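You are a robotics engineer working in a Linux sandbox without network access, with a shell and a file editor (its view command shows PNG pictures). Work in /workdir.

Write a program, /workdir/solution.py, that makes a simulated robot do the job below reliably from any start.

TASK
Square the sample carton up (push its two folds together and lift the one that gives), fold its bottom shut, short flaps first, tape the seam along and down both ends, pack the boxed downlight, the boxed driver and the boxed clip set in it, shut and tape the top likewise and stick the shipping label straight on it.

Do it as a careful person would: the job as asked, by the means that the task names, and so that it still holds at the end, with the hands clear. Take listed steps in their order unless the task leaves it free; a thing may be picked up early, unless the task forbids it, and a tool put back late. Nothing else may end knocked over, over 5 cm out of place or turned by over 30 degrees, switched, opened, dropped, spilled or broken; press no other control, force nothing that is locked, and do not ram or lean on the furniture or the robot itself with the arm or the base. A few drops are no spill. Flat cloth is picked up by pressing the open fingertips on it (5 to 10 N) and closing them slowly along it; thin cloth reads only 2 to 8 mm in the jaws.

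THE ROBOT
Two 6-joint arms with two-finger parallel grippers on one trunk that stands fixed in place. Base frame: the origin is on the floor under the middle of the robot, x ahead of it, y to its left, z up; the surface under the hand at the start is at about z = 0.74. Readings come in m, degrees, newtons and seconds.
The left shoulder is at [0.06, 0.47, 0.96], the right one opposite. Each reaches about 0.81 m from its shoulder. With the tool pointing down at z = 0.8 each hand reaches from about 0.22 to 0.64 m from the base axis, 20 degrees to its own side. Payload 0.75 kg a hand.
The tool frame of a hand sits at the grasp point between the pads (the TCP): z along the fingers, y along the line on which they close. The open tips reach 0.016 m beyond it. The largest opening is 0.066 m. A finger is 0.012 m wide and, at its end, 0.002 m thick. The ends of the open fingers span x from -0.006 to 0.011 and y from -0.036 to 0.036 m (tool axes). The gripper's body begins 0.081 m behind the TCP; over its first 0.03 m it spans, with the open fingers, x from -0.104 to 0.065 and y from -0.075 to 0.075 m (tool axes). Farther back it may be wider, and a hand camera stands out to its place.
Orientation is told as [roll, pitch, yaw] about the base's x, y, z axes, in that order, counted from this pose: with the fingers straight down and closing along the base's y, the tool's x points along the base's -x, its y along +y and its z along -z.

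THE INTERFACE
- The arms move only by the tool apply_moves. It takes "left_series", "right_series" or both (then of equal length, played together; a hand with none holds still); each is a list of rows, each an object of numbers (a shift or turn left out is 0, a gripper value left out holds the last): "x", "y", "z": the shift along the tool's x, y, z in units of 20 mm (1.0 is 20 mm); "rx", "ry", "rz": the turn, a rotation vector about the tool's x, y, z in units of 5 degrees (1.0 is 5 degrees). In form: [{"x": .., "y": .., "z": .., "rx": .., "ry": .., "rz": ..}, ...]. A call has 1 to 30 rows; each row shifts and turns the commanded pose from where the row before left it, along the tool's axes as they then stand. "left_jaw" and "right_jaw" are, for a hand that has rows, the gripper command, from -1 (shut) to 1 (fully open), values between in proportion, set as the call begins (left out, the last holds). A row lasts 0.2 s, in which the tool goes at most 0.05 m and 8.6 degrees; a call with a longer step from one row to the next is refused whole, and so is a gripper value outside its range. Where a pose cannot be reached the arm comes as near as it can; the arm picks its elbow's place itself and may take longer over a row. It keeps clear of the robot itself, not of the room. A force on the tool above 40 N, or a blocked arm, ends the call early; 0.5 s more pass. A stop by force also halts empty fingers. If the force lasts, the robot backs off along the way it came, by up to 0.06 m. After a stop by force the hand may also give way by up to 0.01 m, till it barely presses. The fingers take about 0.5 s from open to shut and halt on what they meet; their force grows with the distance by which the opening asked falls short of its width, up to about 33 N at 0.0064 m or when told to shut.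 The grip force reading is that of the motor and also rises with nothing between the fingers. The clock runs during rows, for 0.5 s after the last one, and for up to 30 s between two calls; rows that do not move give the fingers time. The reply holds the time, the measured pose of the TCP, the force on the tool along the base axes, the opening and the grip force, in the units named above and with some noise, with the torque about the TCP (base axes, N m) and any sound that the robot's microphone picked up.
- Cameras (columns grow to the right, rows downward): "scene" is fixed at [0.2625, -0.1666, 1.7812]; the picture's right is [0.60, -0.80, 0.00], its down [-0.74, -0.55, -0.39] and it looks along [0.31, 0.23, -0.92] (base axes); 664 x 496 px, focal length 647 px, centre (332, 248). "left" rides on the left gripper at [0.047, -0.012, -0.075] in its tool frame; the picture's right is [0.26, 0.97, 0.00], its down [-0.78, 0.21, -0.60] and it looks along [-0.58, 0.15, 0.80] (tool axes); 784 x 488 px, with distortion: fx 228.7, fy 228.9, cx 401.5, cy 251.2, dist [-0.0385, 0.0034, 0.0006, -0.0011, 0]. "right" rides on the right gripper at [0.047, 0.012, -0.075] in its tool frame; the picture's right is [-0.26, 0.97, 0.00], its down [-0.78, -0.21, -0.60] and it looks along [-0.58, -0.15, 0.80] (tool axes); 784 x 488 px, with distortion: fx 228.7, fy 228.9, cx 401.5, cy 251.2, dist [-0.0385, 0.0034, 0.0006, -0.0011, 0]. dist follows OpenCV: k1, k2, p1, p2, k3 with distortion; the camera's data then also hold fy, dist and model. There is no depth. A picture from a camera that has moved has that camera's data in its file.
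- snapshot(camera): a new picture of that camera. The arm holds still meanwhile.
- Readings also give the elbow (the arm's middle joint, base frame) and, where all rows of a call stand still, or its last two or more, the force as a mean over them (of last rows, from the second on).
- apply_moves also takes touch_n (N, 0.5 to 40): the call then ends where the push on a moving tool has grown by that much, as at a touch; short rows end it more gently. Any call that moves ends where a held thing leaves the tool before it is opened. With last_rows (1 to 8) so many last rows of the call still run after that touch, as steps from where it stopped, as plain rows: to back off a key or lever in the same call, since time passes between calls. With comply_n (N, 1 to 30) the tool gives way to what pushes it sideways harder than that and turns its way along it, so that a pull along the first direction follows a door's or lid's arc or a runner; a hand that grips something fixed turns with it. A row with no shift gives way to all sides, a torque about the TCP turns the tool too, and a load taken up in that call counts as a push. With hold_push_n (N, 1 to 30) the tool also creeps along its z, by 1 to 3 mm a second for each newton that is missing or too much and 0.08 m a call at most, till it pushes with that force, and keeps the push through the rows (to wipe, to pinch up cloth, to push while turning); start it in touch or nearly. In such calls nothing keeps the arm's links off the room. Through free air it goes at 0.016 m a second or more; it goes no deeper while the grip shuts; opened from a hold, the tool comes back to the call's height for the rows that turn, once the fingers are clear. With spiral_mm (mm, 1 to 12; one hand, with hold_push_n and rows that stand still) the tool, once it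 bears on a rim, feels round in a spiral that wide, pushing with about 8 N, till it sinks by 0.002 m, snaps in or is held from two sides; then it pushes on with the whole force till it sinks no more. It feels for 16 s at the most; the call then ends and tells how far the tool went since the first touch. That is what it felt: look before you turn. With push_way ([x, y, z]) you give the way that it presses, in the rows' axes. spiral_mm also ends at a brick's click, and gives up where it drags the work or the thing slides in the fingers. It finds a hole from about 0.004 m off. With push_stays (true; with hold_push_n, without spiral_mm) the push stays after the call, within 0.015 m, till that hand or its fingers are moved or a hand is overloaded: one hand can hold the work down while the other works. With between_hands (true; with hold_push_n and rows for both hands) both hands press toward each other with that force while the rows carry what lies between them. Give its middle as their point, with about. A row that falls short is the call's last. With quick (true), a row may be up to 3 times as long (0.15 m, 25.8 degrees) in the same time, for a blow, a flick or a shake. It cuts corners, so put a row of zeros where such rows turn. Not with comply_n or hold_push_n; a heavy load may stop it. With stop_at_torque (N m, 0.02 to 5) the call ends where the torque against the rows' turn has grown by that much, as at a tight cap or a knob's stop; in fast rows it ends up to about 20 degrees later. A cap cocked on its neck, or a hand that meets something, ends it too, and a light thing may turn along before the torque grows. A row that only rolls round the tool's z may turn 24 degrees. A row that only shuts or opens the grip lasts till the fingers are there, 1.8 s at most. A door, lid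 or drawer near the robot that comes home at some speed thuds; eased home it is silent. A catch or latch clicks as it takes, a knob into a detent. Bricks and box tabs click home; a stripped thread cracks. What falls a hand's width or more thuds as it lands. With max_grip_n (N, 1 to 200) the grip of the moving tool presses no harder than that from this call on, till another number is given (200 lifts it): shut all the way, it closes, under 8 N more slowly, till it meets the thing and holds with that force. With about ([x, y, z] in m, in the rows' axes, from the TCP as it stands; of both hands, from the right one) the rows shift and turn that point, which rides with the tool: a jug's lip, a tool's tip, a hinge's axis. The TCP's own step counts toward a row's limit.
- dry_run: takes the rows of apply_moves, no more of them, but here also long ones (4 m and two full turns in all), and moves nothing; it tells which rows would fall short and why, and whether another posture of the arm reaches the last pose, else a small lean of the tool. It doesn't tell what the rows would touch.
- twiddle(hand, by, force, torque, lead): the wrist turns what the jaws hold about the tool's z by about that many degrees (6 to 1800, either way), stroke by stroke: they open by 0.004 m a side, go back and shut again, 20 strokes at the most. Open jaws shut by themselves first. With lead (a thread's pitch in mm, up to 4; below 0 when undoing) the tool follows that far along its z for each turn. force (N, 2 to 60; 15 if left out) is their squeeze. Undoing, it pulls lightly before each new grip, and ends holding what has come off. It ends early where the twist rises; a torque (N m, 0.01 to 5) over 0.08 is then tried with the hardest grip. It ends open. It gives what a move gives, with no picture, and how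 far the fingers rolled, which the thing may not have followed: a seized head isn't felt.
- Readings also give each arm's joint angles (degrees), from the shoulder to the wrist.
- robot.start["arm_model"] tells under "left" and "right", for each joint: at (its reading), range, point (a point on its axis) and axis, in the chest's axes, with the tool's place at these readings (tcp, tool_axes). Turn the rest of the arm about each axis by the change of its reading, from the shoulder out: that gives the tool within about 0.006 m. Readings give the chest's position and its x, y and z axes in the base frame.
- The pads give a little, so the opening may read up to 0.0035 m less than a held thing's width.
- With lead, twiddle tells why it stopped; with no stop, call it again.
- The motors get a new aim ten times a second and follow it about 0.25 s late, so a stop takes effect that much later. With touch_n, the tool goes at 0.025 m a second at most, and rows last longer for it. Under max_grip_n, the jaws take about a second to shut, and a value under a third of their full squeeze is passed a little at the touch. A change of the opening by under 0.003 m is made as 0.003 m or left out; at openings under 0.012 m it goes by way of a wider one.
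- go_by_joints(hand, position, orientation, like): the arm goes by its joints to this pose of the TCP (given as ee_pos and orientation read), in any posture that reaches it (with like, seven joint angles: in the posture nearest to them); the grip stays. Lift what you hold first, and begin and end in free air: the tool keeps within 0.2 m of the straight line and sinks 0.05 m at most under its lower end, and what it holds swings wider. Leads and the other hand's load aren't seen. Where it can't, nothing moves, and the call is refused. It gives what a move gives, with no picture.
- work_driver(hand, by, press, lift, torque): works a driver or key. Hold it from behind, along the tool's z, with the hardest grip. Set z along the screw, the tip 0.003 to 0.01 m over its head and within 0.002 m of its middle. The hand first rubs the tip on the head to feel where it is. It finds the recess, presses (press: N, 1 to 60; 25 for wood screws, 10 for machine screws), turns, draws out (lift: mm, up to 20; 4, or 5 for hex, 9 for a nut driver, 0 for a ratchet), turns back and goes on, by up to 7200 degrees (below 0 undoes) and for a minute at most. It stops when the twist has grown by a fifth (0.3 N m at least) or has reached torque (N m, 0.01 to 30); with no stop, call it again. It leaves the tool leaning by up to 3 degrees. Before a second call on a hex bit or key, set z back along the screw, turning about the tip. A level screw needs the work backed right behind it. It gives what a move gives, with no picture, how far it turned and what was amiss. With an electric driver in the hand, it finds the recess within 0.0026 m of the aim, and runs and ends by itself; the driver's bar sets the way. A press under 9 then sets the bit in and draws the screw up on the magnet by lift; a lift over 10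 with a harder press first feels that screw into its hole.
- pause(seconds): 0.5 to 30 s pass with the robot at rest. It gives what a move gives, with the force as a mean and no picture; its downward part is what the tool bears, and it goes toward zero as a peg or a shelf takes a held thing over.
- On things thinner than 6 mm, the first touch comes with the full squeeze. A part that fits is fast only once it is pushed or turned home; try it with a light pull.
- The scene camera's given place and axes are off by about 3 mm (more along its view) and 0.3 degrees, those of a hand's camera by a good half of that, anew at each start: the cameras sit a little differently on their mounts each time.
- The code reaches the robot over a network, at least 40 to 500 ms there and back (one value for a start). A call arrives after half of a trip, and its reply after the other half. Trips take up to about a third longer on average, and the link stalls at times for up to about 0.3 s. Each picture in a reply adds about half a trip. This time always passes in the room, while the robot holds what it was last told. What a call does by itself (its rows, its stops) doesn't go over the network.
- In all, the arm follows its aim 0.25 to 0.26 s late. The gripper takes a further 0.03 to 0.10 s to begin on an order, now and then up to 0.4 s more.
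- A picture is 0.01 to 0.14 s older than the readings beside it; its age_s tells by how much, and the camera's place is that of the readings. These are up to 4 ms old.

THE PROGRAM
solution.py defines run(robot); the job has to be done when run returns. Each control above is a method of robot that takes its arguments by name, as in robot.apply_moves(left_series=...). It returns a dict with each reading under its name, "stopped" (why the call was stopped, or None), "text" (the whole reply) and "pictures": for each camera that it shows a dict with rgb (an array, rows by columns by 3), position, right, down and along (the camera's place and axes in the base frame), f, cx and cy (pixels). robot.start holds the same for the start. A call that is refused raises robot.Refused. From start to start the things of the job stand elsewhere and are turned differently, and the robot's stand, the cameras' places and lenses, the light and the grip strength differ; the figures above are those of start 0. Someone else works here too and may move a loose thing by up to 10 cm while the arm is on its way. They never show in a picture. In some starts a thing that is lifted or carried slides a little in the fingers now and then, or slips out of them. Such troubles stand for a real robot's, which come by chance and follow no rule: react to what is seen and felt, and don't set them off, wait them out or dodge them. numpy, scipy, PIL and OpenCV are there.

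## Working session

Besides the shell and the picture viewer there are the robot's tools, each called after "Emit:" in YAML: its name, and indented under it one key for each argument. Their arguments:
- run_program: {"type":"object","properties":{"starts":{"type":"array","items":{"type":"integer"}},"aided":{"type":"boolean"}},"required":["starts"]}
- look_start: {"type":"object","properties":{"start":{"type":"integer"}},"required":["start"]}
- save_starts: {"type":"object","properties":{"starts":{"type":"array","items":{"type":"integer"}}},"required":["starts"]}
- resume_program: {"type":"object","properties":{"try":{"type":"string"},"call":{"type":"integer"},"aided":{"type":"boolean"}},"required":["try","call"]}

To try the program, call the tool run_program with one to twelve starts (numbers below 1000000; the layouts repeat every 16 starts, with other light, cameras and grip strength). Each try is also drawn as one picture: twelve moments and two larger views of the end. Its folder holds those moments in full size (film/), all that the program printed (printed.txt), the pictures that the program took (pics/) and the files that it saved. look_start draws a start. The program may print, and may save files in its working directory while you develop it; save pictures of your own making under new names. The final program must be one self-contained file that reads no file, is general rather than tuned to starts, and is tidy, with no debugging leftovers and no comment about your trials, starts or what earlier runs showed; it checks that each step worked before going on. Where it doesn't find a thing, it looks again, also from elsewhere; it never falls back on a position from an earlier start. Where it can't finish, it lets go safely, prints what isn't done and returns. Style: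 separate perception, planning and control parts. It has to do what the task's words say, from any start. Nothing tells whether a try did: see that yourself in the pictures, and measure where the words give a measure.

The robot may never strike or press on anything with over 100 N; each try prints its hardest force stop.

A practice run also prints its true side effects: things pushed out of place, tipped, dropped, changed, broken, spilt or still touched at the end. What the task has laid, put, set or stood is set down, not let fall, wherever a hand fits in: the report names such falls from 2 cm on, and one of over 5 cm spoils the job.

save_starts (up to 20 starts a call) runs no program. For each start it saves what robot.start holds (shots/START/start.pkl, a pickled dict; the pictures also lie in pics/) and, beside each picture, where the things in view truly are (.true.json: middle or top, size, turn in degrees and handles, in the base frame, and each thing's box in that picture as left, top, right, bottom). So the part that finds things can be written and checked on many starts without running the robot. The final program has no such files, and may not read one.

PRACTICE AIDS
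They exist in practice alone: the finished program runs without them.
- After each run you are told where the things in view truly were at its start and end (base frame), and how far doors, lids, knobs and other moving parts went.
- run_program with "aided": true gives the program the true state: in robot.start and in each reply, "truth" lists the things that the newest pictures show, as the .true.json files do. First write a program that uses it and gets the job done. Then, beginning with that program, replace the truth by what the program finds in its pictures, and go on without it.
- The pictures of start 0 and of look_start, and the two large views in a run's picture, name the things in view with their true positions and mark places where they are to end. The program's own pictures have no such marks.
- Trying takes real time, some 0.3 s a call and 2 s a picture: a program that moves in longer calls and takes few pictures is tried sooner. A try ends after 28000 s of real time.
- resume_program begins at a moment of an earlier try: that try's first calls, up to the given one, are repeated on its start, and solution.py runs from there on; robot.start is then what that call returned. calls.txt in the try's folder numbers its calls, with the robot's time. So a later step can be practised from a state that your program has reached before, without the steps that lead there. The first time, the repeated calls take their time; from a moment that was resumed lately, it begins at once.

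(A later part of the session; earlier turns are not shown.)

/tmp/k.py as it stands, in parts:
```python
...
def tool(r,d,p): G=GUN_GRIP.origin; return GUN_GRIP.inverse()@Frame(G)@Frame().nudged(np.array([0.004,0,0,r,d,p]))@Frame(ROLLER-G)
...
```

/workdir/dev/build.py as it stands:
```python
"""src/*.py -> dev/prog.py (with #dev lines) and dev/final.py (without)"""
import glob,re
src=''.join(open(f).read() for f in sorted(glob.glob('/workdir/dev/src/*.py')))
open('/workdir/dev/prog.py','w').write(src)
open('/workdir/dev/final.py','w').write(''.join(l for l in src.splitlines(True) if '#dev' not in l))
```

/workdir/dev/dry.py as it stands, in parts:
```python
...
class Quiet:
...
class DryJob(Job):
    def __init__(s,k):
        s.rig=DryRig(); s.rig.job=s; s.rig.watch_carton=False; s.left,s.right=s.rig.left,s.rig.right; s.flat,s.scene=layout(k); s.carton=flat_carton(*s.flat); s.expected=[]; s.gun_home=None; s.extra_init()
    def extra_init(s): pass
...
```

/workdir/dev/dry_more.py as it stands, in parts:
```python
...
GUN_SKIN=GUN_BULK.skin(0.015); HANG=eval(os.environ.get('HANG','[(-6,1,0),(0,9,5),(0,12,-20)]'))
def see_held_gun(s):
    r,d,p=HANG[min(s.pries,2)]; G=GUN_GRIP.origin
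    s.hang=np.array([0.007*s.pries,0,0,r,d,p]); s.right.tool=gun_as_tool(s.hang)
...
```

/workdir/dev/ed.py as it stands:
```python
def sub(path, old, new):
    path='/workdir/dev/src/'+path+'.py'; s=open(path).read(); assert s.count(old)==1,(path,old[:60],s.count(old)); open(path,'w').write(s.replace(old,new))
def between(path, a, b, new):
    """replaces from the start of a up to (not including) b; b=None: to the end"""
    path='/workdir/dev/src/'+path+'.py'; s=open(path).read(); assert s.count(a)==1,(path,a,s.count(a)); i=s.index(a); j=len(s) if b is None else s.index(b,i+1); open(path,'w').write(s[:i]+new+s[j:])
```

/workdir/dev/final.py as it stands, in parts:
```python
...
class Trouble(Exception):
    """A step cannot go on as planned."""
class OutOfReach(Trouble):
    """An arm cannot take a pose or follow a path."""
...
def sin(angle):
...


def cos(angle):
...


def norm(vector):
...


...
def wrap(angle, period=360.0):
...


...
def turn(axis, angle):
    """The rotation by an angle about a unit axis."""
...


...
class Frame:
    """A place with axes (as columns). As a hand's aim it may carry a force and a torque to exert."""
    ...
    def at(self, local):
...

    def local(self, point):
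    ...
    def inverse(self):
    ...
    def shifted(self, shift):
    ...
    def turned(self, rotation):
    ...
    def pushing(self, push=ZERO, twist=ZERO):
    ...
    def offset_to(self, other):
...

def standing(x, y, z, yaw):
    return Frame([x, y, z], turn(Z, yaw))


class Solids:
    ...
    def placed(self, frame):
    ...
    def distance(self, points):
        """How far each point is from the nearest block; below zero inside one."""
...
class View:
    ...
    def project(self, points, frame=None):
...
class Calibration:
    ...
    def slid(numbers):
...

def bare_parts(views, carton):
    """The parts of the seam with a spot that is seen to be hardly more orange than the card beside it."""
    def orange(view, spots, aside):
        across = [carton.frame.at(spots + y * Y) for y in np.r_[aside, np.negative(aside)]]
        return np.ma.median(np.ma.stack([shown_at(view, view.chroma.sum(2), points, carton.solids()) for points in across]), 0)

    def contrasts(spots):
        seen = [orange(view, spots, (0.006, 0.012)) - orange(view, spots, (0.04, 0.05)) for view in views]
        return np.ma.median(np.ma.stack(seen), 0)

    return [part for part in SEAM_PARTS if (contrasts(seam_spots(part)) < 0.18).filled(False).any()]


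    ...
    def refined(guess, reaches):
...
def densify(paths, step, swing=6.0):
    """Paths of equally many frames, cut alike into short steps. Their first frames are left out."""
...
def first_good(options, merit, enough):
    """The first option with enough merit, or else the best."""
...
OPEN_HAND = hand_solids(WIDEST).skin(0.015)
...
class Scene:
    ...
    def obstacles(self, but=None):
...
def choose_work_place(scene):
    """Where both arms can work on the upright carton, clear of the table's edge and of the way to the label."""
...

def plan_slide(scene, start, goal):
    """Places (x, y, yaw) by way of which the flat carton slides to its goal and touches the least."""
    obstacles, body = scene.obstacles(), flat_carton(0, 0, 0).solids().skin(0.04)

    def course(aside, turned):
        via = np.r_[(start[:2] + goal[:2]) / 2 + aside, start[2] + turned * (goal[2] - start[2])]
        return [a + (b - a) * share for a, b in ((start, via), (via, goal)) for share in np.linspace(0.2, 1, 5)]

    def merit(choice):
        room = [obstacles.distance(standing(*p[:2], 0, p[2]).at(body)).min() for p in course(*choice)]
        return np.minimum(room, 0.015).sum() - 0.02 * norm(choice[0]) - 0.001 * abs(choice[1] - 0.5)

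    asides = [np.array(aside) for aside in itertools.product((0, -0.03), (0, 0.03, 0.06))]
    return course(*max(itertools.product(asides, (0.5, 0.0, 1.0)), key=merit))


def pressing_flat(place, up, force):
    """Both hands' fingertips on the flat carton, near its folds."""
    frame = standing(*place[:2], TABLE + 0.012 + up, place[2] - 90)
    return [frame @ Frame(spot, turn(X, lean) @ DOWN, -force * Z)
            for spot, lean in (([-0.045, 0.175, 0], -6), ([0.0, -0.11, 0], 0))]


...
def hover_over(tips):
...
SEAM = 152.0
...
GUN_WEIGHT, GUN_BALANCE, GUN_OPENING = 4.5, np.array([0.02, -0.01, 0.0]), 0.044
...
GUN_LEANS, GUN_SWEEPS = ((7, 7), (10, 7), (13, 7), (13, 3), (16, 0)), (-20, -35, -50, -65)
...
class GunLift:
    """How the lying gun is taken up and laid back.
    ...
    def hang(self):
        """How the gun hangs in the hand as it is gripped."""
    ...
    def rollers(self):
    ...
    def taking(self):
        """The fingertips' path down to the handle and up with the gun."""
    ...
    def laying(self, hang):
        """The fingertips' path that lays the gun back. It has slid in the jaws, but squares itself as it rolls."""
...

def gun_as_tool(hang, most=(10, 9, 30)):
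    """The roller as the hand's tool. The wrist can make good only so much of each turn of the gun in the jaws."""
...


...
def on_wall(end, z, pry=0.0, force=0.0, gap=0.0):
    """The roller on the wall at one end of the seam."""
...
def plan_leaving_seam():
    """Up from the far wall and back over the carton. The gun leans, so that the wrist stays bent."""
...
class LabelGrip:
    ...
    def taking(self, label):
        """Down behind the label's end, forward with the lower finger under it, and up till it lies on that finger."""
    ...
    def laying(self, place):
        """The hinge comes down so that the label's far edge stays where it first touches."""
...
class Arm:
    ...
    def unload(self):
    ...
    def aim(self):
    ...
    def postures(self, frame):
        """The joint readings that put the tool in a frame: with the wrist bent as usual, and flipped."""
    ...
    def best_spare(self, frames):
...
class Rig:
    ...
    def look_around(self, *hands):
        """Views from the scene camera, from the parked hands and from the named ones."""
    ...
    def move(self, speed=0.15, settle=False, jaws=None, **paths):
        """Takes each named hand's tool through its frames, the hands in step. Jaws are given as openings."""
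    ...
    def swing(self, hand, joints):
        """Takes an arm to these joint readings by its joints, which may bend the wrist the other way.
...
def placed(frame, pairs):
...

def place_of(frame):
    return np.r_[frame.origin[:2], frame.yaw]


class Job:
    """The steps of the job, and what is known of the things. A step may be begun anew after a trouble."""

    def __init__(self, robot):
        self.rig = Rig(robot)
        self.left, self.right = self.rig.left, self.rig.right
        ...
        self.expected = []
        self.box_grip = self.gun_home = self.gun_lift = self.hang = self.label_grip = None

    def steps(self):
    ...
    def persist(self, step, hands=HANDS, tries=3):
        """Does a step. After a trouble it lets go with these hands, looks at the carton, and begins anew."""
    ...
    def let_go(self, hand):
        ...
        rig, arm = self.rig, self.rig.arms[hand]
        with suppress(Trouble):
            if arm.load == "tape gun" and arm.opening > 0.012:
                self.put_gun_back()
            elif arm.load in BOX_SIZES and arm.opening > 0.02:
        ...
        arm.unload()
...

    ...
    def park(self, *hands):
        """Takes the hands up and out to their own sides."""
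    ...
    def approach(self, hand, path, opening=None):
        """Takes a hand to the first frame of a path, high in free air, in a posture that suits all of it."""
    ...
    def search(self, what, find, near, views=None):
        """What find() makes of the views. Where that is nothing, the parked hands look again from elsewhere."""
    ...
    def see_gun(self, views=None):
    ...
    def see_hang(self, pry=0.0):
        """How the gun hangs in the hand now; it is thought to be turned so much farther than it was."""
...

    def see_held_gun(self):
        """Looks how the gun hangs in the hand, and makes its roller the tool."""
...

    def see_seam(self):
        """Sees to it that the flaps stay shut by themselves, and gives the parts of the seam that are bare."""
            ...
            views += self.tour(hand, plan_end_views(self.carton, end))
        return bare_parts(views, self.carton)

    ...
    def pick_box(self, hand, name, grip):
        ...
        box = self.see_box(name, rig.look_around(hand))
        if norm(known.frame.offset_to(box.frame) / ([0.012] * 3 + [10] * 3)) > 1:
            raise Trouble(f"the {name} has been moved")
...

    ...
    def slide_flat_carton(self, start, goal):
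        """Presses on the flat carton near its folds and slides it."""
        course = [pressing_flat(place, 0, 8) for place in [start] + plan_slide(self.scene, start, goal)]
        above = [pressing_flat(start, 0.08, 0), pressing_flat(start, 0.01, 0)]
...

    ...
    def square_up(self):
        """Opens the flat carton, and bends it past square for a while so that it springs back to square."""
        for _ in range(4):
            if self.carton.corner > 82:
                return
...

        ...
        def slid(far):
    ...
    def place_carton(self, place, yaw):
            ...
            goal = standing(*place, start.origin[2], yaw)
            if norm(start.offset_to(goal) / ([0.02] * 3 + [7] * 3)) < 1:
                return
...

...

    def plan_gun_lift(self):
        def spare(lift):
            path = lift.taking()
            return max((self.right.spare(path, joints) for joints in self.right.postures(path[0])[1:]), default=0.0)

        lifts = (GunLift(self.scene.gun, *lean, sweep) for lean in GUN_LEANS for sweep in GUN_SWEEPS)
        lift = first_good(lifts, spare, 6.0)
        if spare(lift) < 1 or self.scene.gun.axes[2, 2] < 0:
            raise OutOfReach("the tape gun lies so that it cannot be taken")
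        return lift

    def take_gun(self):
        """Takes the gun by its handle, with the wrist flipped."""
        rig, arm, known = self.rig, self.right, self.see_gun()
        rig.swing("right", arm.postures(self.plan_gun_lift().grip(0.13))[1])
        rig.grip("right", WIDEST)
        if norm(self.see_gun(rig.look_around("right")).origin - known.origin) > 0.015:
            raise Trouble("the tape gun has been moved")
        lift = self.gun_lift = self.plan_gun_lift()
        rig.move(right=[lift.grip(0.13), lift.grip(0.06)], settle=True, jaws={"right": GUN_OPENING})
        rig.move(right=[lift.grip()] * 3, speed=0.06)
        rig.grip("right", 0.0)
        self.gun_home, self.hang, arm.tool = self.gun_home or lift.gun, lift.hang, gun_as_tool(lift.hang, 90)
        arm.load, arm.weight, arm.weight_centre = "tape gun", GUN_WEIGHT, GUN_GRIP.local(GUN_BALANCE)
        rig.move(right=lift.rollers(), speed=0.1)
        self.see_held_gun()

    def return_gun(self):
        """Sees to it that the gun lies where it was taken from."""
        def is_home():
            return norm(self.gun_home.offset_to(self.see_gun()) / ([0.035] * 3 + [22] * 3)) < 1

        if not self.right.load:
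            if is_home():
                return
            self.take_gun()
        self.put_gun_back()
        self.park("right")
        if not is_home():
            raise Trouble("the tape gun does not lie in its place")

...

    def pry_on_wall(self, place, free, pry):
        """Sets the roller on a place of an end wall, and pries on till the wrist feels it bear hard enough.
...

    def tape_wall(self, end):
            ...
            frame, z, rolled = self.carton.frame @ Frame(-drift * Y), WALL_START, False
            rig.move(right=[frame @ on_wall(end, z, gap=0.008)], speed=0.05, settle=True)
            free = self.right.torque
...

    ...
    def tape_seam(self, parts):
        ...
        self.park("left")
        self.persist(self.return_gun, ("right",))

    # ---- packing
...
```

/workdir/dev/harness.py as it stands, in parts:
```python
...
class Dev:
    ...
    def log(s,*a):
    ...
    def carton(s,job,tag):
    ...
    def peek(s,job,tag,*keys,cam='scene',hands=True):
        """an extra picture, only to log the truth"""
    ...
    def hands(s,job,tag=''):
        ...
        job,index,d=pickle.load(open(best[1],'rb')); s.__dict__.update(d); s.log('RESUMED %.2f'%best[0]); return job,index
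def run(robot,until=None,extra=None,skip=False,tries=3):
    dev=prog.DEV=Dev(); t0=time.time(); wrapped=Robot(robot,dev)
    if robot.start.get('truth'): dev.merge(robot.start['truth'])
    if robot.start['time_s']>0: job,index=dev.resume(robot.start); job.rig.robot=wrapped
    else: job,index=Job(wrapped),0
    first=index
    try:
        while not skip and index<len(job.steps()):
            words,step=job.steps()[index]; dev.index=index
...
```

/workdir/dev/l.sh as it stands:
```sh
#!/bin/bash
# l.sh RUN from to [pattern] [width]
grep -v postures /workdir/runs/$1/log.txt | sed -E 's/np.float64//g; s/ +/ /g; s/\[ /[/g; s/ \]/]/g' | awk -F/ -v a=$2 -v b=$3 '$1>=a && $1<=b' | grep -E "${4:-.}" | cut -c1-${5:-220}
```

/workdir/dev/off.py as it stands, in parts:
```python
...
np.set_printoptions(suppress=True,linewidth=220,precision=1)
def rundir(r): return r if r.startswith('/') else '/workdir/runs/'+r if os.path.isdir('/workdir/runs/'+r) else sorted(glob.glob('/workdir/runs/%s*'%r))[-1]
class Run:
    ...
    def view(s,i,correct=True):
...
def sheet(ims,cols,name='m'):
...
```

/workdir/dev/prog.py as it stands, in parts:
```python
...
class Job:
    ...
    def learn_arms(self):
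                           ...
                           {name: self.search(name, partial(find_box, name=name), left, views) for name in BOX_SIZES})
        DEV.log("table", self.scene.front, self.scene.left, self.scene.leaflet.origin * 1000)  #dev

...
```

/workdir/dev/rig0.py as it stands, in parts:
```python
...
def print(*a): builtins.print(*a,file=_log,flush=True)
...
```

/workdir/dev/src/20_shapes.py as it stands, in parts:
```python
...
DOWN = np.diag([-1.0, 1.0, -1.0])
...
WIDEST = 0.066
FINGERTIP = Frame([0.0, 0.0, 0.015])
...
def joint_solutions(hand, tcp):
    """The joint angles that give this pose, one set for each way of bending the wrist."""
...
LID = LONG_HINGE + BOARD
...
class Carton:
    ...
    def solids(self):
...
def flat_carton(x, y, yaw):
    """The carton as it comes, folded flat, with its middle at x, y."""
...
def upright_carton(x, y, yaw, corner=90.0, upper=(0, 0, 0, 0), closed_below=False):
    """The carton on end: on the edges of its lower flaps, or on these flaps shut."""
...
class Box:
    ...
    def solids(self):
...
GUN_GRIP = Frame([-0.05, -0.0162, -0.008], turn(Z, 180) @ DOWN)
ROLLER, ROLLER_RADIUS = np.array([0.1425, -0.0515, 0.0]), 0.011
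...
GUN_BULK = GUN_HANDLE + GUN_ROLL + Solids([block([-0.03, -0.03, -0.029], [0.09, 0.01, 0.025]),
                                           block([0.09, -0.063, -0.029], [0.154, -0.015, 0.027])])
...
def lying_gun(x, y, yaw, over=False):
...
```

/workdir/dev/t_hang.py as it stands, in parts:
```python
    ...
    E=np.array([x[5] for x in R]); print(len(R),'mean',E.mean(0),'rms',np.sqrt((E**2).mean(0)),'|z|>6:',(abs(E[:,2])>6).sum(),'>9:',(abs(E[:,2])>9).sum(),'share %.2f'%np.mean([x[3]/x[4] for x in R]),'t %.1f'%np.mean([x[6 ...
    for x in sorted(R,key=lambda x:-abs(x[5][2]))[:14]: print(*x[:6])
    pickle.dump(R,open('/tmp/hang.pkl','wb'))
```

```bash
cd /workdir; cat > /tmp/e.py <<'E'
from ed import *
between('42_plan_room','def plan_slide','def pressing_flat','''def plan_slides(body, start, goal, obstacles, asides):
    """Courses of places (x, y, yaw) on which a flat thing slides to its goal, those that touch least first."""
    def course(aside, turned):
        via = np.r_[(start[:2] + goal[:2]) / 2 + aside, start[2] + turned * (goal[2] - start[2])]
        return [*np.linspace(start, via, 6)[1:], *np.linspace(via, goal, 6)[1:]]

    def merit(choice):
        room = [obstacles.distance(standing(*p[:2], 0, p[2]).at(skin)).min() for p in course(*choice)]
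        return np.minimum(room, 0.015).sum() - 0.02 * norm(choice[0]) - 0.001 * abs(choice[1] - 0.5)

    skin, choices = body.skin(0.04), itertools.product(itertools.product(*asides), (0.5, 0.0, 1.0))
    return [course(*choice) for choice in sorted(choices, key=merit, reverse=True)]


def plan_flat_slide(scene, start, goal):
    return plan_slides(flat_carton(0, 0, 0).solids(), start, goal, scene.obstacles(), ((0, -0.03), (0, 0.03, 0.06)))[0]


''')
sub('60_job','[start] + plan_slide(self.scene, start, goal)','[start] + plan_flat_slide(self.scene, start, goal)')
sub('60_job','''def place_of(frame):
    return np.r_[frame.origin[:2], frame.yaw]


''','')
sub('10_geometry','''def standing(x, y, z, yaw):''','''def place_of(frame):
    return np.r_[frame.origin[:2], frame.yaw]


def is_near(frame, other, distance, angle):
    return norm(frame.offset_to(other) / ([distance] * 3 + [angle] * 3)) < 1


def standing(x, y, z, yaw):''')
sub('60_job','''norm(known.frame.offset_to(box.frame) / ([0.012] * 3 + [10] * 3)) > 1:''','''not is_near(known.frame, box.frame, 0.012, 10):''')
sub('60_job','''norm(start.offset_to(goal) / ([0.02] * 3 + [7] * 3)) < 1:''','''is_near(start, goal, 0.02, 7):''')
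sub('47_plan_tape','''def gun_as_tool(''','''def plan_gun_slides(gun, goal, obstacles):
    """Paths of the fingertips that pinch the handle from above and slide the gun to a goal, or part of the way."""
    start, body = place_of(gun), GUN_BULK.placed(lying_gun(0, 0, 0))
    for share in (1, 0.5):
        end = start + share * np.r_[goal.origin[:2] - start[:2], wrap(goal.yaw - gun.yaw)]
        courses = plan_slides(body, start, end, obstacles, [(0, -0.07, 0.07)] * 2)[:2]
        for course, along, pitch, back in itertools.product(courses, (-0.06, -0.12), (0, -20, -40), (0, 180)):
            grip = Frame([along, GUN_GRIP.origin[1], -0.016], turn(Y, pitch) @ turn(Z, back) @ DOWN)
            path = [lying_gun(*place) @ grip for place in [start] + course]
            if min(obstacles.distance((tips @ FINGERTIP.inverse()).at(OPEN_HAND)).min() for tips in path) > 0.003:
                yield [path[0].shifted(0.14 * Z)] + path + [path[-1].shifted(0.12 * Z)]


def gun_as_tool(''')
sub('60_job','''        self.box_grip = self.gun_home = self.gun_lift = self.hang = self.label_grip = None''','''        self.box_grip = self.label_grip = None
        self.gun_start = self.gun_home = self.gun_lift = self.hang = None''')
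sub('60_job','''        DEV.log("table", self.scene.front''','''        self.gun_start = self.scene.gun
        DEV.log("table", self.scene.front''')
between('60_job','    def see_held_gun','    def see_seam','''    def see_held_gun(self, most_slip=0.03):
        """Looks how the gun hangs in the hand, and makes its roller the tool."""
        self.hang = self.see_hang()
        self.right.tool = gun_as_tool(self.hang)
        if self.hang[0] > most_slip:
            raise Trouble("the tape gun has slid in the fingers")

''')
between('60_job','    def plan_gun_lift','    def pry_on_wall','''    def plan_gun_lift(self):
        """How the gun can be taken from where it lies, or None."""
        def spare(lift):
            path = lift.taking()
            return max((self.right.spare(path, joints) for joints in self.right.postures(path[0])[1:]), default=0.0)

        lifts = (GunLift(self.scene.gun, *lean, sweep) for lean in GUN_LEANS for sweep in GUN_SWEEPS)
        lift = first_good(lifts, spare, 6.0)
        DEV.log("   lift", lift.lean, lift.pitch, lift.sweep, spare(lift))  #dev
        return lift if spare(lift) > 1 else None

    def come_over_gun(self):
        """Opens the right hand above the gun, and sees from there that it still lies as it did."""
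        known = self.scene.gun
        self.rig.grip("right", WIDEST)
        if not is_near(known, self.see_gun(self.rig.look_around("right")), 0.015, 10):
            raise Trouble("the tape gun has been moved")
        self.gun_home = self.gun_home or self.scene.gun

    def slide_gun(self, goal):
        """Slides the lying gun over the table to a place, unless it is there."""
        rig, arm = self.rig, self.right
        for _ in range(3):
            gun = self.see_gun()
            if is_near(gun, goal, 0.025, 15):
                return
            paths = plan_gun_slides(gun, goal, self.scene.obstacles(but="gun") + self.carton.solids())
            path = next((path for path in paths if arm.best_spare(path) > 3), None)
            if path is None or gun.axes[2, 2] < 0:
                raise OutOfReach("the tape gun lies so that it cannot be taken")
            self.approach("right", path)
            self.come_over_gun()
            rig.move(right=[path[0], path[1].shifted(0.04 * Z)], settle=True, jaws={"right": GUN_OPENING})
            rig.move(right=path[1:2], speed=0.06)
            rig.grip("right", 0.0)
            rig.move(right=path[1:-1], speed=0.05)
            DEV.peek(self, "slid", "gun", cam="right")  #dev
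            rig.grip("right", GUN_OPENING)
            rig.move(right=path[-1:])
            self.park("right")
        if not is_near(self.see_gun(), goal, 0.04, 25):
            raise Trouble("the tape gun does not slide to its place")

    def take_gun(self):
        """Takes the gun by its handle, with the wrist flipped. One that does not lie handy is first slid so."""
        rig, arm = self.rig, self.right
        if not (is_near(self.see_gun(), self.gun_start, 0.12, 40) and self.plan_gun_lift()):
            self.slide_gun(self.gun_start)
        lift = self.plan_gun_lift()
        if lift:
            rig.swing("right", arm.postures(lift.grip(0.13))[1])
            self.come_over_gun()
            lift = self.gun_lift = self.plan_gun_lift()
        if not lift:
            raise OutOfReach("the tape gun lies so that it cannot be taken")
        rig.move(right=[lift.grip(0.13), lift.grip(0.06)], settle=True, jaws={"right": GUN_OPENING})
        rig.move(right=[lift.grip()] * 3, speed=0.06)
        DEV.hands(self, "at gun")  #dev
        rig.grip("right", 0.0)
        self.hang, arm.tool = lift.hang, gun_as_tool(lift.hang, 90)
        arm.load, arm.weight, arm.weight_centre = "tape gun", GUN_WEIGHT, GUN_GRIP.local(GUN_BALANCE)
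        rig.move(right=lift.rollers(), speed=0.1)
        self.see_held_gun()

    def return_gun(self):
        """Sees to it that the gun lies where it was taken from."""
        if self.right.load:
            self.put_gun_back()
            self.park("right")
        self.slide_gun(self.gun_home)

    def put_gun_back(self):
        """Lays the gun down as it was taken up. It is looked at once more over its place, as it may have slid."""
        rig, arm, lift = self.rig, self.right, self.gun_lift
        away = [self.carton.frame @ roller for roller in plan_leaving_seam()]
        ahead = self.carton.frame.local(arm.aim.origin)
        if ahead[1] < 0.1:
            rise = arm.aim.pushing().shifted(Z * max(0.0, LID + 0.04 - ahead[2]))
            rig.move(right=[rise] + away[1 if ahead[0] > 0 else 2:])
        for stops in (1, 2):
            self.see_held_gun(math.inf)
            DEV.gun(self, "back")  #dev
            arm.tool = FINGERTIP
            ways = (replace(lift, sweep=sweep, lean=lift.lean + more).laying(self.hang)
                    for more in (0, 4) for sweep in GUN_SWEEPS)
            path = first_good(ways, arm.spare, 4.0)
            DEV.log("   lay", arm.spare(path))  #dev
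            rig.move(right=path[:stops], settle=stops == 2)
        rig.move(right=path[2:], speed=0.06)
        self.scene.gun = lift.gun
        arm.unload()
        rig.move(right=[arm.aim] * 2)
        rig.grip("right", GUN_OPENING)
        rig.move(right=[arm.aim.shifted(0.13 * Z).turned(turn(lift.gun.axes[:, 0], 6) @ turn(lift.gun.axes[:, 1], -6))])

''')
sub('60_job','''        self.persist(self.return_gun, ("right",))
''','''        with suppress(Trouble):
            self.persist(self.return_gun, ("right",))
''')
sub('60_job','on_wall(end, z, gap=0.008)','on_wall(end, z, gap=0.011)')
sub('60_job','return bare_parts(views, self.carton)','return bare_parts(views, self.carton, self.scene.obstacles() + self.carton.solids())')
sub('30_perception','def bare_parts(views, carton):','def bare_parts(views, carton, screen):')
sub('30_perception','points, carton.solids()) for points in across','points, screen) for points in across')
E
./py /tmp/e.py; python3 dev/build.py; sed -i 's/for x in sorted(R,key=lambda x:-abs(x\[5\]\[2\]))\[:14\]/for x in sorted(R,key=lambda x:-norm(x[5]*[1,.5,1]))[:8]/' dev/t_hang.py; ./py dev/t_hang.py 095 091_start1 091_start7 091_start8
```

```text
364 mean [0.7 1.7 0.8] rms [2.9 5.3 5. ] |z|>6: 70 >9: 19 share 0.61 t 1.6
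095_start14 1342 [ 37.    1.   -0.5  -6.7 -11.3  -6.4] 52 214 [-29.3  23.2 -21.4]
091_start7 745 [ 5.5  0.9  1.  -8.3 -7.6 -6.3] 96 179 [  3.2  27.3 -28.5]
091_start7 794 [15.7  0.7  2.7 -5.8  6.9 15.6] 87 230 [  8.9  27.4 -19.2]
095_start17 478 [ 3.  -0.2  5.  -0.3 -5.3  7.6] 97 248 [ -8.3 -24.8 -17.6]
095_start14 596 [ 6.2  0.6 -3.4 -3.7 -3.8 11.5] 126 228 [  1.3  26.2 -16.4]
091_start7 396 [ 7.5  2.1 10.2  7.3  4.6 -1.3] 100 205 [ -0.2  11.3 -20.2]
095_start21 465 [-0.  -1.5 -5.9  2.8 -1.6  5.9] 138 260 [ -7.3 -17.5  12.4]
095_start8 857 [ 0.6  1.  -2.7 -5.1 -4.1 -3.1] 134 245 [ -0.1  14.5 -13.1]
```

```bash
cd /workdir; cat > /tmp/e.py <<'E'
from ed import *
between('30_perception','    slips = list(','    fit = refined(max','''    slips = list(itertools.product(np.arange(0.03, 0.11, 0.012), (-10, 8)))
    for doubtful, least, settings, pries in ((0.55, 0.0, ((0.0, 0), (0.012, 12)), (-20, -12, -4, 4, 12)),
                                             (0.4, 0.5, slips, (-12, 0, 12))):
        if max(fits, key=lambda fit: fit.merit).share < doubtful:
            more = (refined(np.array([out, 0, -0.002, 0, droop, pry]), (30, 16, 8, 7))
                    for (out, droop), pry in itertools.product(settings, pries))
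            fits += [fit for fit in more if fit.share > least]
''')
E
./py /tmp/e.py; python3 dev/build.py; sed -i 's/s.gun_home=None;/s.gun_home=None; s.gun_start=s.scene.gun;/' dev/dry.py; sed -i 's/^def see_held_gun(s):/def see_held_gun(s,*a):/' dev/dry_more.py
cat > dev/t_slide.py <<'E'
from dry import *
rng=np.random.default_rng(int(sys.argv[1])); prog.DEV=Quiet(); n=0; bad=[]; T=[]
for k in range(int(sys.argv[1]),16,2):
    job=DryJob(k); sc=job.scene; job.work=choose_work_place(sc); sc.boxes={}; C=upright_carton(*job.work,SEAM,90,[90]*4); obs=sc.obstacles(but='gun')+C.solids(); home=sc.gun; got=0
    while got<5:
        g=lying_gun(*(home.origin[:2]+[0.05,0.05]+rng.uniform(-.17,.17,2)),rng.uniform(-180,180)); P=GUN_BULK.placed(g).skin(0.02)
        if obs.distance(P).min()<0.003 or P[:,0].min()<sc.front: continue
        got+=1; n+=1; t0=time.time(); cur=g; out=[]
        for _ in range(3):
            if is_near(cur,home,.025,15): break
            path=next((p for p in plan_gun_slides(cur,home,obs) if job.right.best_spare(p)>3),None)
            if path is None: out.append('none'); break
            grip=cur.inverse()@path[1]; G=[t@grip.inverse() for t in densify([path[1:-1]],0.02)[0]]
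            out.append('%.0f'%(1000*min(obs.distance(GUN_BULK.placed(f).skin(0.02)).min() for f in G))); cur=G[-1]
        T.append(time.time()-t0)
        if 'none' in out or len(out)>1 or (out and int(out[0])<-3): bad.append('%d %s %s'%(k,(place_of(g)*[1e3,1e3,1]).round().astype(int),out))
print(n,'t max %.1f'%max(T),*bad,sep='\n')
E
(./py dev/t_slide.py 0 > /tmp/d1.txt 2>&1 & ./py dev/t_slide.py 1 > /tmp/d2.txt 2>&1; wait); cat /tmp/d1.txt /tmp/d2.txt | cut -c1-200
```

```text
40
t max 3.0
0 [ 596 -385 -165] ['none']
0 [ 671 -466   83] ['none']
0 [ 588 -347  179] ['none']
4 [ 607 -480 -161] ['none']
4 [ 404 -238  -49] ['none']
6 [ 646 -588   82] ['none']
6 [ 609 -464  -96] ['none']
8 [ 627 -430  154] ['none']
10 [ 698 -519 -135] ['none']
12 [ 622 -293 -128] ['none']
12 [ 741 -538  131] ['none']
14 [ 577 -222   89] ['19', '19']
14 [ 479 -294 -120] ['none']
40
t max 2.8
1 [ 505 -231 -128] ['none']
3 [ 373 -522  169] ['59', '50']
7 [ 537 -689  117] ['none']
11 [ 566 -345  150] ['none']
13 [ 690 -405  -74] ['none']
13 [ 650 -500   84] ['none']
13 [ 648 -409  171] ['none']
```

```bash
cd /workdir; cat > /tmp/e.py <<'E'
from ed import *
between('47_plan_tape','def plan_gun_slides','def gun_as_tool','''def plan_gun_slides(gun, goal, obstacles):
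    """Paths of the fingertips that pinch the handle from above and slide the gun to a goal, or part of the way."""
    def suits(tips):
        tcp = tips @ FINGERTIP.inverse()
        return joint_solutions("right", tcp) and obstacles.distance(tcp.at(OPEN_HAND)).min() > 0.003

    start, body = place_of(gun), GUN_BULK.placed(lying_gun(0, 0, 0))
    grips = [Frame([along, GUN_GRIP.origin[1], -0.014], turn(X, roll) @ turn(Y, pitch) @ turn(Z, back) @ DOWN)
             for roll in (0, 14, -14) for back in (0, 180)
             for along, pitch in ((-0.06, 0), (-0.06, -20), (-0.045, -40), (-0.12, 0), (-0.085, 20), (-0.135, 30))]
    grips = [grip for grip in grips if suits(gun @ grip)]
    for moved, turned in ((1, 1), (1, 0.5), (0.5, 0.5), (0.6, 0.15)):
        end = start + np.r_[moved * (goal.origin[:2] - start[:2]), turned * wrap(goal.yaw - gun.yaw)]
        for course, grip in itertools.product(plan_slides(body, start, end, obstacles, [(0, -0.07, 0.07)] * 2)[:2], grips):
            path = [lying_gun(*place) @ grip for place in [start] + course]
            if all(map(suits, path[::-1])):
                yield [hover_over(path[0]).shifted(0.03 * Z)] + path + [hover_over(path[-1])]


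''')
sub('60_job','[path[0], path[1].shifted(0.04 * Z)], settle=True','[path[0], path[1].shifted(-0.04 * path[1].axes[:, 2])], settle=True')
sub('60_job','''        for _ in range(3):
            gun = self.see_gun()''','''        for _ in range(4):
            gun = self.see_gun()''')
E
./py /tmp/e.py; python3 dev/build.py; sed -i 's/for _ in range(3):/for _ in range(4):/' dev/t_slide.py; (./py dev/t_slide.py 0 > /tmp/d1.txt 2>&1 & ./py dev/t_slide.py 1 > /tmp/d2.txt 2>&1; wait); cat /tmp/d1.txt /tmp/d2.txt | cut -c1-200 | tr '\n' ';'; for s in 1 7 14 15 4; do grep "MARK before \(tape\|again\)" runs/095_start$s/log.txt | cut -d/ -f1 | tr '\n' ' '; echo; done
```

```text
40;t max 2.6;6 [ 609 -464  -96] ['none'];10 [ 698 -519 -135] ['none'];12 [ 622 -293 -128] ['none'];12 [ 741 -538  131] ['none'];14 [ 577 -222   89] ['none'];40;t max 2.7;13 [ 690 -405  -74] ['none'];13 [ 648 -409  171] ['none'];331 401 474 
314 476 
307 439 557 705 960 1133 1286 
321 450 824 965 1115 1246 
326 458 832 965 1080 1199 
```

```bash
cd /workdir; python3 - <<'E'
s=open('dev/harness.py').read()
s=s.replace("def run(robot,until=None,extra=None,skip=False,tries=3):","def run(robot,until=None,extra=None,skip=False,tries=3,steps=99):")
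s=s.replace("job.rig.robot=wrapped\n","job.rig.robot=wrapped; job.__dict__.setdefault('gun_start',job.gun_home or job.scene.gun)\n",1)
s=s.replace("while not skip and index<len(job.steps()):","while not skip and index<min(first+steps,len(job.steps())):")
open('dev/harness.py','w').write(s)
E
cat > solution.py <<'E'
import sys; sys.path.insert(0,'/workdir/dev')
import harness
def run(robot): harness.run(robot,tries=3,steps=1)
E
cat > dev/tl.sh <<'E'
#!/bin/bash
# tl.sh RUN_startN : compact taping log
python3 - "$@" <<'P'
import re,sys,glob
for d in sorted(sum((glob.glob('/workdir/runs/'+a) for a in sys.argv[1:]),[])):
    out=['##',d.split('/')[-1]]; pr=[]
    for l in open(d+'/log.txt'):
        l=re.sub(r' +',' ',l).replace('[ ','[').replace(' ]',']'); call=l.split('/')[0]
        m=re.search(r' pry (\S+) borne (\S+) op (\S+)',l)
        if m: pr.append(m.groups())
        m=re.search(r' G (.*?) true \[(.*?)\]',l)
        if m:
            tag=m[1].split(); p=[int(v) for v in m[2].split()]; at='(%d %d)'%tuple(p[1:]); b=''
            if pr: b='%s%s@%d'%(pr[0][1][1:]+'>' if len(pr)>1 and tag[0]=='run' else '',pr[-1][1].lstrip('0'),float(pr[-1][0])); op=pr[-1][2]; pr=[]
            if tag[0]=='ready': out.append('\n  %s%s %s'%('F' if p[0]<0 else 'N',call,at))
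            elif tag[0]=='z': out.append('%s op%s'%(b,op)+(' OFF' if tag[3]=='-1' else ''))
            elif tag[0]=='seen': out.append('saw %s %s %s'%(tag[1],tag[2],at))
            elif tag[0]=='run': out.append('| %s %s'%(b,at)+(' OFF' if tag[2]=='p-1' else ''))
            elif tag[0] in('on','end'): out.append('T%s'%at)
        m=re.search(r' seam \[(.*?)\] \[(.*?)\] \[(.*?)\]',l)
        if m: out.append('\n  => [%s] %d [%s]'%(m[1],min(map(int,m[2].split())),m[3]))
        if 'TROUBLE' in l: out.append('\n  '+l[:150].strip())
    print(' '.join(out))
P
E
```

```text
(no output)
```

Emit:
resume_program:
  try: "095_start1"
  call: 331
  aided: true

```text
start 1: the program ran to its end; ended at 1530 s after 525 calls; force stops 0; side effects: none; picture: runs/097_start1/film.png
truly, at the start (base frame, m): sample carton middle [0.471, 0.014, 0.742], turned -125.0 degrees; boxed downlight middle [0.456, 0.383, 0.761], turned -96.0 degrees; sample carton inside top [0.434, 0.04, 0.828], turned -125.0 degrees; boxed driver middle [0.34, 0.224, 0.756], turned 52.0 degrees; boxed clip set middle [0.237, 0.282, 0.755], turned -101.0 degrees; shipping label middle [0.686, -0.228, 0.815], turned -74.0 degrees; sample carton back bottom flap middle [0.296, -0.071, 0.752], turned to 0.0 degrees (shut 90.0, open 0.0); sample carton right bottom flap middle [0.279, -0.102, 0.745], turned to -0.0 degrees (shut 90.0, open 0.0); sample carton left bottom flap middle [0.417, 0.094, 0.749], turned to 0.0 degrees (shut 90.0, open 0.0); sample carton back wall middle [0.373, -0.125, 0.752], turned to 178.0 degrees (shut 90.0, open 0.0); sample carton front bottom flap middle [0.394, 0.068, 0.742], turned to 0.0 degrees (shut 90.0, open 0.0); sample carton back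 top flap middle [0.45, -0.179, 0.752], turned to 0.0 degrees (shut 90.0, open 0.0); sample carton left wall middle [0.491, 0.043, 0.749], turned to 2.0 degrees (shut 90.0, open 0.0); sample carton front top flap middle [0.547, -0.04, 0.742], turned to 0.0 degrees (shut 90.0, open 0.0); sample carton left top flap middle [0.564, -0.009, 0.749], turned to 0.0 degrees (shut 90.0, open 0.0)
truly, at the end (base frame, m): sample carton middle [0.34, -0.122, 0.876], turned -27.0 degrees; boxed downlight middle [0.456, 0.383, 0.761], turned -96.0 degrees; sample carton inside top [0.38, -0.045, 0.921], turned -27.0 degrees; boxed driver middle [0.32, 0.361, 0.756], turned -30.0 degrees; boxed clip set middle [0.258, 0.222, 0.755], turned -179.0 degrees; shipping label middle [0.686, -0.228, 0.815], turned -74.0 degrees; sample carton front bottom flap middle [0.36, -0.084, 0.927], turned to 90.2 degrees (shut 90.0, open 0.0); red tape gun middle [0.458, -0.425, 0.769], turned -5.0 degrees
truly, parts that move: sample carton back bottom flap turns from 90 (shut) to 0 (open) degrees: 0 at the start, -0.4 to 90.4 on the way, 90.3 at the end; sample carton right bottom flap turns from 90 (shut) to 0 (open) degrees: -0 at the start, -0 to 153.7 on the way, 93.5 at the end; sample carton left bottom flap turns from 90 (shut) to 0 (open) degrees: 0 at the start, 0 to 153.8 on the way, 93.4 at the end; sample carton back wall turns from 90 (shut) to 0 (open) degrees: 178 at the start, 45 to 178 on the way, 92.1 at the end; sample carton front bottom flap turns from 90 (shut) to 0 (open) degrees: 0 at the start, -0.2 to 90.4 on the way, 90.2 at the end; sample carton back top flap turns from 90 (shut) to 0 (open) degrees: 0 at the start, -1.1 to 5.8 on the way, 0.2 at the end; sample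 carton left wall turns from 90 (shut) to 0 (open) degrees: 2 at the start, 2 to 135 on the way, 87.9 at the end; sample carton front top flap turns from 90 (shut) to 0 (open) degrees: 0 at the start, -3.6 to 2.9 on the way, 1.3 at the end
Trouble: the tape gun has slid in the fingers
Not done: some of a seam is still bare
```

Emit:
resume_program:
  try: "095_start14"
  call: 307
  aided: true

```text
start 14: the program ran to its end; ended at 1477 s after 401 calls; force stops 0; side effects: none; picture: runs/098_start14/film.png
truly, at the start (base frame, m): sample carton middle [0.413, -0.025, 0.742], turned -68.0 degrees; boxed downlight middle [0.536, 0.162, 0.761], turned -4.0 degrees; sample carton inside top [0.372, -0.041, 0.828], turned -68.0 degrees; boxed driver middle [0.61, 0.044, 0.756], turned -107.0 degrees; boxed clip set middle [0.585, 0.306, 0.755], turned -115.0 degrees; shipping label middle [0.68, -0.275, 0.815], turned -115.0 degrees; sample carton front bottom flap middle [0.326, -0.06, 0.742], turned to 0.0 degrees (shut 90.0, open 0.0); sample carton left bottom flap middle [0.316, -0.026, 0.749], turned to 0.0 degrees (shut 90.0, open 0.0); sample carton back bottom flap middle [0.39, -0.217, 0.752], turned to 0.0 degrees (shut 90.0, open 0.0); sample carton left wall middle [0.4, 0.008, 0.749], turned to 2.0 degrees (shut 90.0, open 0.0); sample carton back wall middle [0.477, -0.182, 0.752], turned to 178.0 degrees (shut 90.0, open 0.0); sample carton left top flap middle [0.483, 0.042, 0.749], turned to 0.0 degrees (shut 90.0, open 0.0); sample carton front top flap middle [0.5, 0.011, 0.742], turned to 0.0 degrees (shut 90.0, open 0.0); sample carton back top flap middle [0.564, -0.147, 0.752], turned to 0.0 degrees (shut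 90.0, open 0.0); lens carrier middle [0.395, 0.882, 0.746], turned -86.0 degrees; red tape gun middle [0.371, -0.417, 0.769], turned 6.0 degrees
truly, at the end (base frame, m): sample carton middle [0.345, -0.128, 0.876], turned -28.0 degrees; boxed downlight middle [0.444, 0.336, 0.761], turned 0.0 degrees; sample carton inside top [0.385, -0.051, 0.921], turned -28.0 degrees; boxed driver middle [0.608, 0.409, 0.756], turned -34.0 degrees; boxed clip set middle [0.585, 0.306, 0.755], turned -115.0 degrees; shipping label middle [0.68, -0.275, 0.815], turned -115.0 degrees; red tape gun middle [0.371, -0.412, 0.769], turned 10.0 degrees; sample carton front bottom flap middle [0.365, -0.09, 0.927], turned to 90.2 degrees (shut 90.0, open 0.0)
truly, parts that move: sample carton front bottom flap turns from 90 (shut) to 0 (open) degrees: 0 at the start, -0.2 to 90.4 on the way, 90.2 at the end; sample carton left bottom flap turns from 90 (shut) to 0 (open) degrees: 0 at the start, 0 to 154.2 on the way, 93.7 at the end; sample carton back bottom flap turns from 90 (shut) to 0 (open) degrees: 0 at the start, 0 to 90.4 on the way, 90.3 at the end; sample carton left wall turns from 90 (shut) to 0 (open) degrees: 2 at the start, 2 to 135 on the way, 87.8 at the end; sample carton back wall turns from 90 (shut) to 0 (open) degrees: 178 at the start, 45 to 178 on the way, 92.2 at the end; sample carton left top flap turns from 90 (shut) to 0 (open) degrees: 0 at the start, 0 to 0 on the way, -0 at the end; sample carton front top flap turns from 90 (shut) to 0 (open) degrees: 0 at the start, -3 to 3.7 on the way, 1.3 at the end; sample carton back top flap turns from 90 (shut) to 0 (open) degrees: 0 at the start, -1.5 to 5.3 on the way, 0.6 at the end
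Not done: some of a seam is still bare
```

```bash
cd /workdir; dev/tl.sh "097*" "098*"; dev/l.sh 097_start1 0 120 "in hand|lay |lift|T |STOP|EXC" 130
```

```text
## 097_start1 
  347/738 TROUBLE Trouble the tape gun has slid in the fingers take_gun:2694 see_held_gun:2270 
  F394 (1 -37) .73@12 op25.1 saw 4 -33 (-7 -39) | .64>.78@13 (-5 -57) | .72@13 (-6 -41) | .69>.76@15 (-5 -25) | .54>.83@17 (-5 -33) T(0 9) T(5 9) 
  N460 (-5 -38) .78@13 op25.9 saw -3 -45 (4 -46) | .40>.79@16 (3 -51) | .59>.84@18 (2 -36) | .57>1.07@20 (-1 -16) | .86@20 (-2 -24) 
  => [40 39 -1] 48 [92 91 0] 
  F566 (0 -37) .72@8 op23.4 saw -7 -39 (-7 -41) | .61>.77@12 (-7 -50) | .70>.77@13 (-7 -33) | .59>.75@15 (-10 -18) | .65>.83@16 (-9 -27) T(-1 8) T(-3 9) 
  N630 (-6 -39) .77@14 op25.3 saw -5 -43 (1 -46) | .53>.80@16 (-1 -52) | .62>.79@18 (1 -36) | .57>1.01@20 (2 -20) | .80@20 (0 -30) 
  => [39 41 42] 49 [91 89 0] T(-1 8) T(1 8) 
  N765 (-6 -37) .74@15 op25.3 saw -14 -40 (1 -44) 
  N784 (1 -39) .83@8 op25.9 saw -1 -33 (-1 -36) | .61>.81@10 (-3 -54) | .72@10 (1 -40) | .54>.97@12 (0 -22) | .87@12 (-3 -32) 
  => [40 43 42] 48 [92 89 0]
## 098_start14 
  F333 (8 -37) .73@9 op23.2 saw -4 -35 (1 -38) | .64>.77@12 (-1 -53) | .67>.74@14 (1 -36) | .65>.76@16 (0 -21) | .76@16 (0 -30) T(4 8) T(0 9) 
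  N396 (-9 -34) .87@19 op27.0 saw -5 -34 (0 -33) | .05@19 (-1 -35) OFF 
  => [49 45 41] 45 [89 86 0] T(5 9) T(0 9) 
  N520 (-11 -34) .74@19 op27.4 saw -11 -33 (0 -33) | .03@19 (-2 -36) OFF 
  => [47 47 46] 42 [91 88 0] T(0 8) T(0 8) 
  N646 (-7 -35) .77@19 op27.6 saw -7 -34 (2 -33) | .00@19 (1 -34) OFF 
  => [50 46 47] 43 [90 87 0]
```

```bash
cd /workdir; sed -n 191,203p dev/src/20_shapes.py; dev/l.sh 098_start14 370 425 "G |in hand|pressed" 170; ./py - <<'E'
from off import *
from walls import rect
r=Run('095_start14'); best=None
for i,m in enumerate(r.meta):
    if m['camera']=='right' and 308<m['call']<322:
        t=[t for t in m['truth'] if 'gun' in t['name']]
        if t and t[0]['tilt']<3: best=i,t[0]
i,t=best; v=r.view(i); G=lying_gun(*t['centre'][:2],t['yaw'])
U,W=np.meshgrid(np.arange(0.0,0.17,0.0004),np.arange(0.08,-0.08,-0.0004)); ims=[]
for z in (0.025,-0.027):
    P=G.at(np.dstack([U,W,U*0+z]).reshape(-1,3)); im=cv2.remap(v.rgb.astype('u1'),v.project(P).astype('f4').reshape(*U.shape,2),None,cv2.INTER_CUBIC)
    px=lambda p:(int(p[0]/0.0004),int((0.08-p[1])/0.0004))
    for s,c in ((35,(0,255,0)),(50,(0,0,255))):
        n=np.array([cos(s),sin(s)]); u=np.array([-sin(s),cos(s)]); o=ROLLER[:2]+0.011*n; cv2.line(im,px(o),px(o+0.056*u),c,1); cv2.circle(im,px(o+0.035*u),2,c,-1)
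    ims.append(im)
sheet(ims,2)
E
```

```text
GUN_HALF_WIDTH = 0.029
GUN_GRIP = Frame([-0.05, -0.0162, -0.008], turn(Z, 180) @ DOWN)
ROLLER, ROLLER_RADIUS = np.array([0.1425, -0.0515, 0.0]), 0.011
ROLL, ROLL_RADIUS, HUB_RADIUS, TAPE_HALF = (0.0365, 0.0102), 0.053, 0.036, 0.025
GUN_HANDLE = Solids([block([-0.152, -0.0264, -0.0147], [-0.024, -0.006, 0.0147])])
GUN_HUBS = [Solids(disc(*ROLL, HUB_RADIUS, z - 0.0005, z + 0.0005, 12)) for z in (TAPE_HALF, -TAPE_HALF)]
GUN_ROLL = Solids(disc(*ROLL, ROLL_RADIUS, -TAPE_HALF, TAPE_HALF, 12))
GUN_TAPE = GUN_ROLL + Solids(disc(*ROLLER[:2], ROLLER_RADIUS, -TAPE_HALF, TAPE_HALF, 4) + [
    ([0.114, -0.0002, 0.0], turn(Z, -50.2), [0.0576, 0.0003, TAPE_HALF])])
GUN_BULK = GUN_HANDLE + GUN_ROLL + Solids([block([-0.03, -0.03, -0.029], [0.09, 0.01, 0.025]),
                                           block([0.09, -0.063, -0.029], [0.154, -0.015, 0.027])])


370/856 G on top 2 true [-114 4 8] est [-110 -2 9] aim [-108 0 9] turn [0.2 -1.2 0.2] F [0 0 8] tw 0.09 op 20.8 box [390 -46 876] 152 q [33 9 100 -60 -28 41]
373/861 G third rips 3 true [-51 3 9] est [-45 0 9] aim [-40 0 9] turn [0.1 -0.3 0.7] F [-3 -4 5] tw -0.09 op 20.8 box [390 -46 876] 152 q [43 4 106 -42 -22 24]
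383/883 in hand [5.2 -0.1 0.8 -4.3 3.2 0.3] 107 222
386/891 G end rips 7 true [111 0 9] est [116 1 10] aim [121 0 10] turn [0.2 -0.9 0.5] F [-2 4 3] tw -0.07 op 20.7 box [388 -51 876] 152 q [69 1 111 33 -21 -45]
392/900 in hand [6.2 -0.3 1.6 -5.3 2.8 -0.3] 122 225
396/908 G ready true [142 -9 -34] est [145 -4 -35] aim [146 -4 -36] turn [0. -0.2 0.4] F [-3 5 -4] tw 0.33 op 20.8 box [388 -51 876] 152 q [89 15 109 47 -46 -81]
405/924 G z -36 pry 19 rips 2 true [141 -9 -34] est [87 -8 10] aim [83 -4 7] turn [0.2 -1. -18.4] F [7 -1 0] tw 1.20 op 27.0 box [388 -51 876] 152 q [87 15 111 41 -48 -95
408/926 pressed [7. 0.9 2.7 1. -1. -19.7] 117 180
408/926 G seen -5 -34 true [135 0 -33] est [87 -8 10] aim [83 -4 7] turn [0.7 -3.7 -18.4] F [6 -1 -1] tw 1.19 op 27.0 box [388 -51 876] 152 q [87 15 111 41 -48 -95]
411/931 G run -55 p-1 rips 2 true [136 -1 -35] est [87 -12 11] aim [83 -4 -13] turn [0.9 -5. -19.2] F [7 -1 7] tw 0.40 op 27.1 box [388 -51 876] 152 q [87 16 111 38 -51 -
420/949 in hand [5.7 -0.7 4.5 4.9 -4.2 -0.5] 123 172
421/949 G back true [-82 178 65] est [-78 179 63] aim [-74 180 61] turn [0.1 -0.5 0.2] F [1 2 -7] tw 0.17 op 19.6 box [388 -50 876] 152 q [28 -25 127 -72 -30 44]
425/955 in hand [6.3 -0.2 3.8 4.9 -4.6 -0.7] 105 165
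```

View /workdir/pics/m.png

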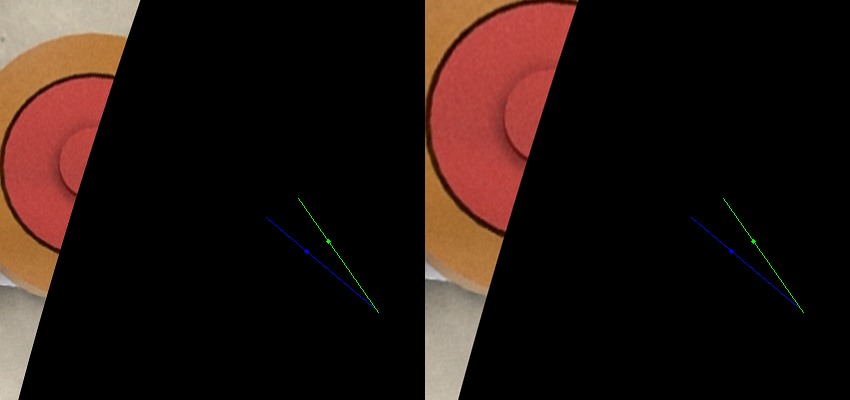

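```bash
cd /workdir; dev/l.sh 097_start1 390 425 "G |pry|HEARD" 150 | sed -E 's/ est \[[^]]*\]//; s/ box.*//'; c=$(grep "  seam" runs/097_start1/log.txt | cut -d/ -f1 | head -2 | sed 's/^/097_start1:/' | tr '\n' ' '); ./py dev/seams.py $c
```

```text
394/825 G ready true [-143 1 -37] aim [-146 4 -36] turn [-0. 0.1 -0.4] F [-4 -6 -6] tw 0.02 op 21.8
395/827 pry 2.0 borne 0.62 op 22.5
396/828 pry 3.8 borne 0.56 op 23.0
397/830 pry 5.9 borne 0.60 op 23.5
398/831 pry 7.8 borne 0.60 op 23.9
399/832 pry 9.7 borne 0.71 op 24.4
400/833 pry 11.0 borne 0.70 op 24.6
401/835 HEARD rip
401/835 pry 12.2 borne 0.73 op 25.1
401/835 G z -36 pry 12 rips 1 true [-142 1 -37] aim [-101 4 -11] turn [0.1 -0.3 11.1] F [1 3 -4] tw -0.71 op 25.1
404/836 G seen 4 -33 true [-135 -7 -39] aim [-101 4 -11] turn [-0.4 2.4 13.8] F [1 3 -5] tw -0.66 op 25.1
405/839 pry 12.2 borne 0.64 op 25.1
406/841 pry 13.9 borne 0.78 op 25.3
408/842 G run -56 p13 rips 1 true [-135 -5 -57] aim [-97 4 -28] turn [-0.4 2.3 15.1] F [0 5 -4] tw -0.72 op 25.3
409/844 pry 13.9 borne 0.72 op 25.8
411/846 G run -33 p13 rips 1 true [-134 -6 -41] aim [-97 4 -5] turn [-0.4 2.5 15.5] F [-3 1 -7] tw -0.62 op 25.8
412/848 pry 13.9 borne 0.69 op 25.8
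413/849 pry 15.3 borne 0.76 op 26.2
415/850 G run -17 p15 rips 1 true [-134 -5 -25] aim [-93 4 15] turn [-0.4 2. 16.9] F [0 3 -6] tw -0.70 op 26.2
416/852 pry 15.3 borne 0.54 op 26.2
417/854 pry 17.5 borne 0.83 op 26.5
419/855 G run -33 p17 rips 1 true [-134 -5 -33] aim [-88 4 4] turn [-0.4 2.3 18.1] F [0 3 -4] tw -0.77 op 26.5
```

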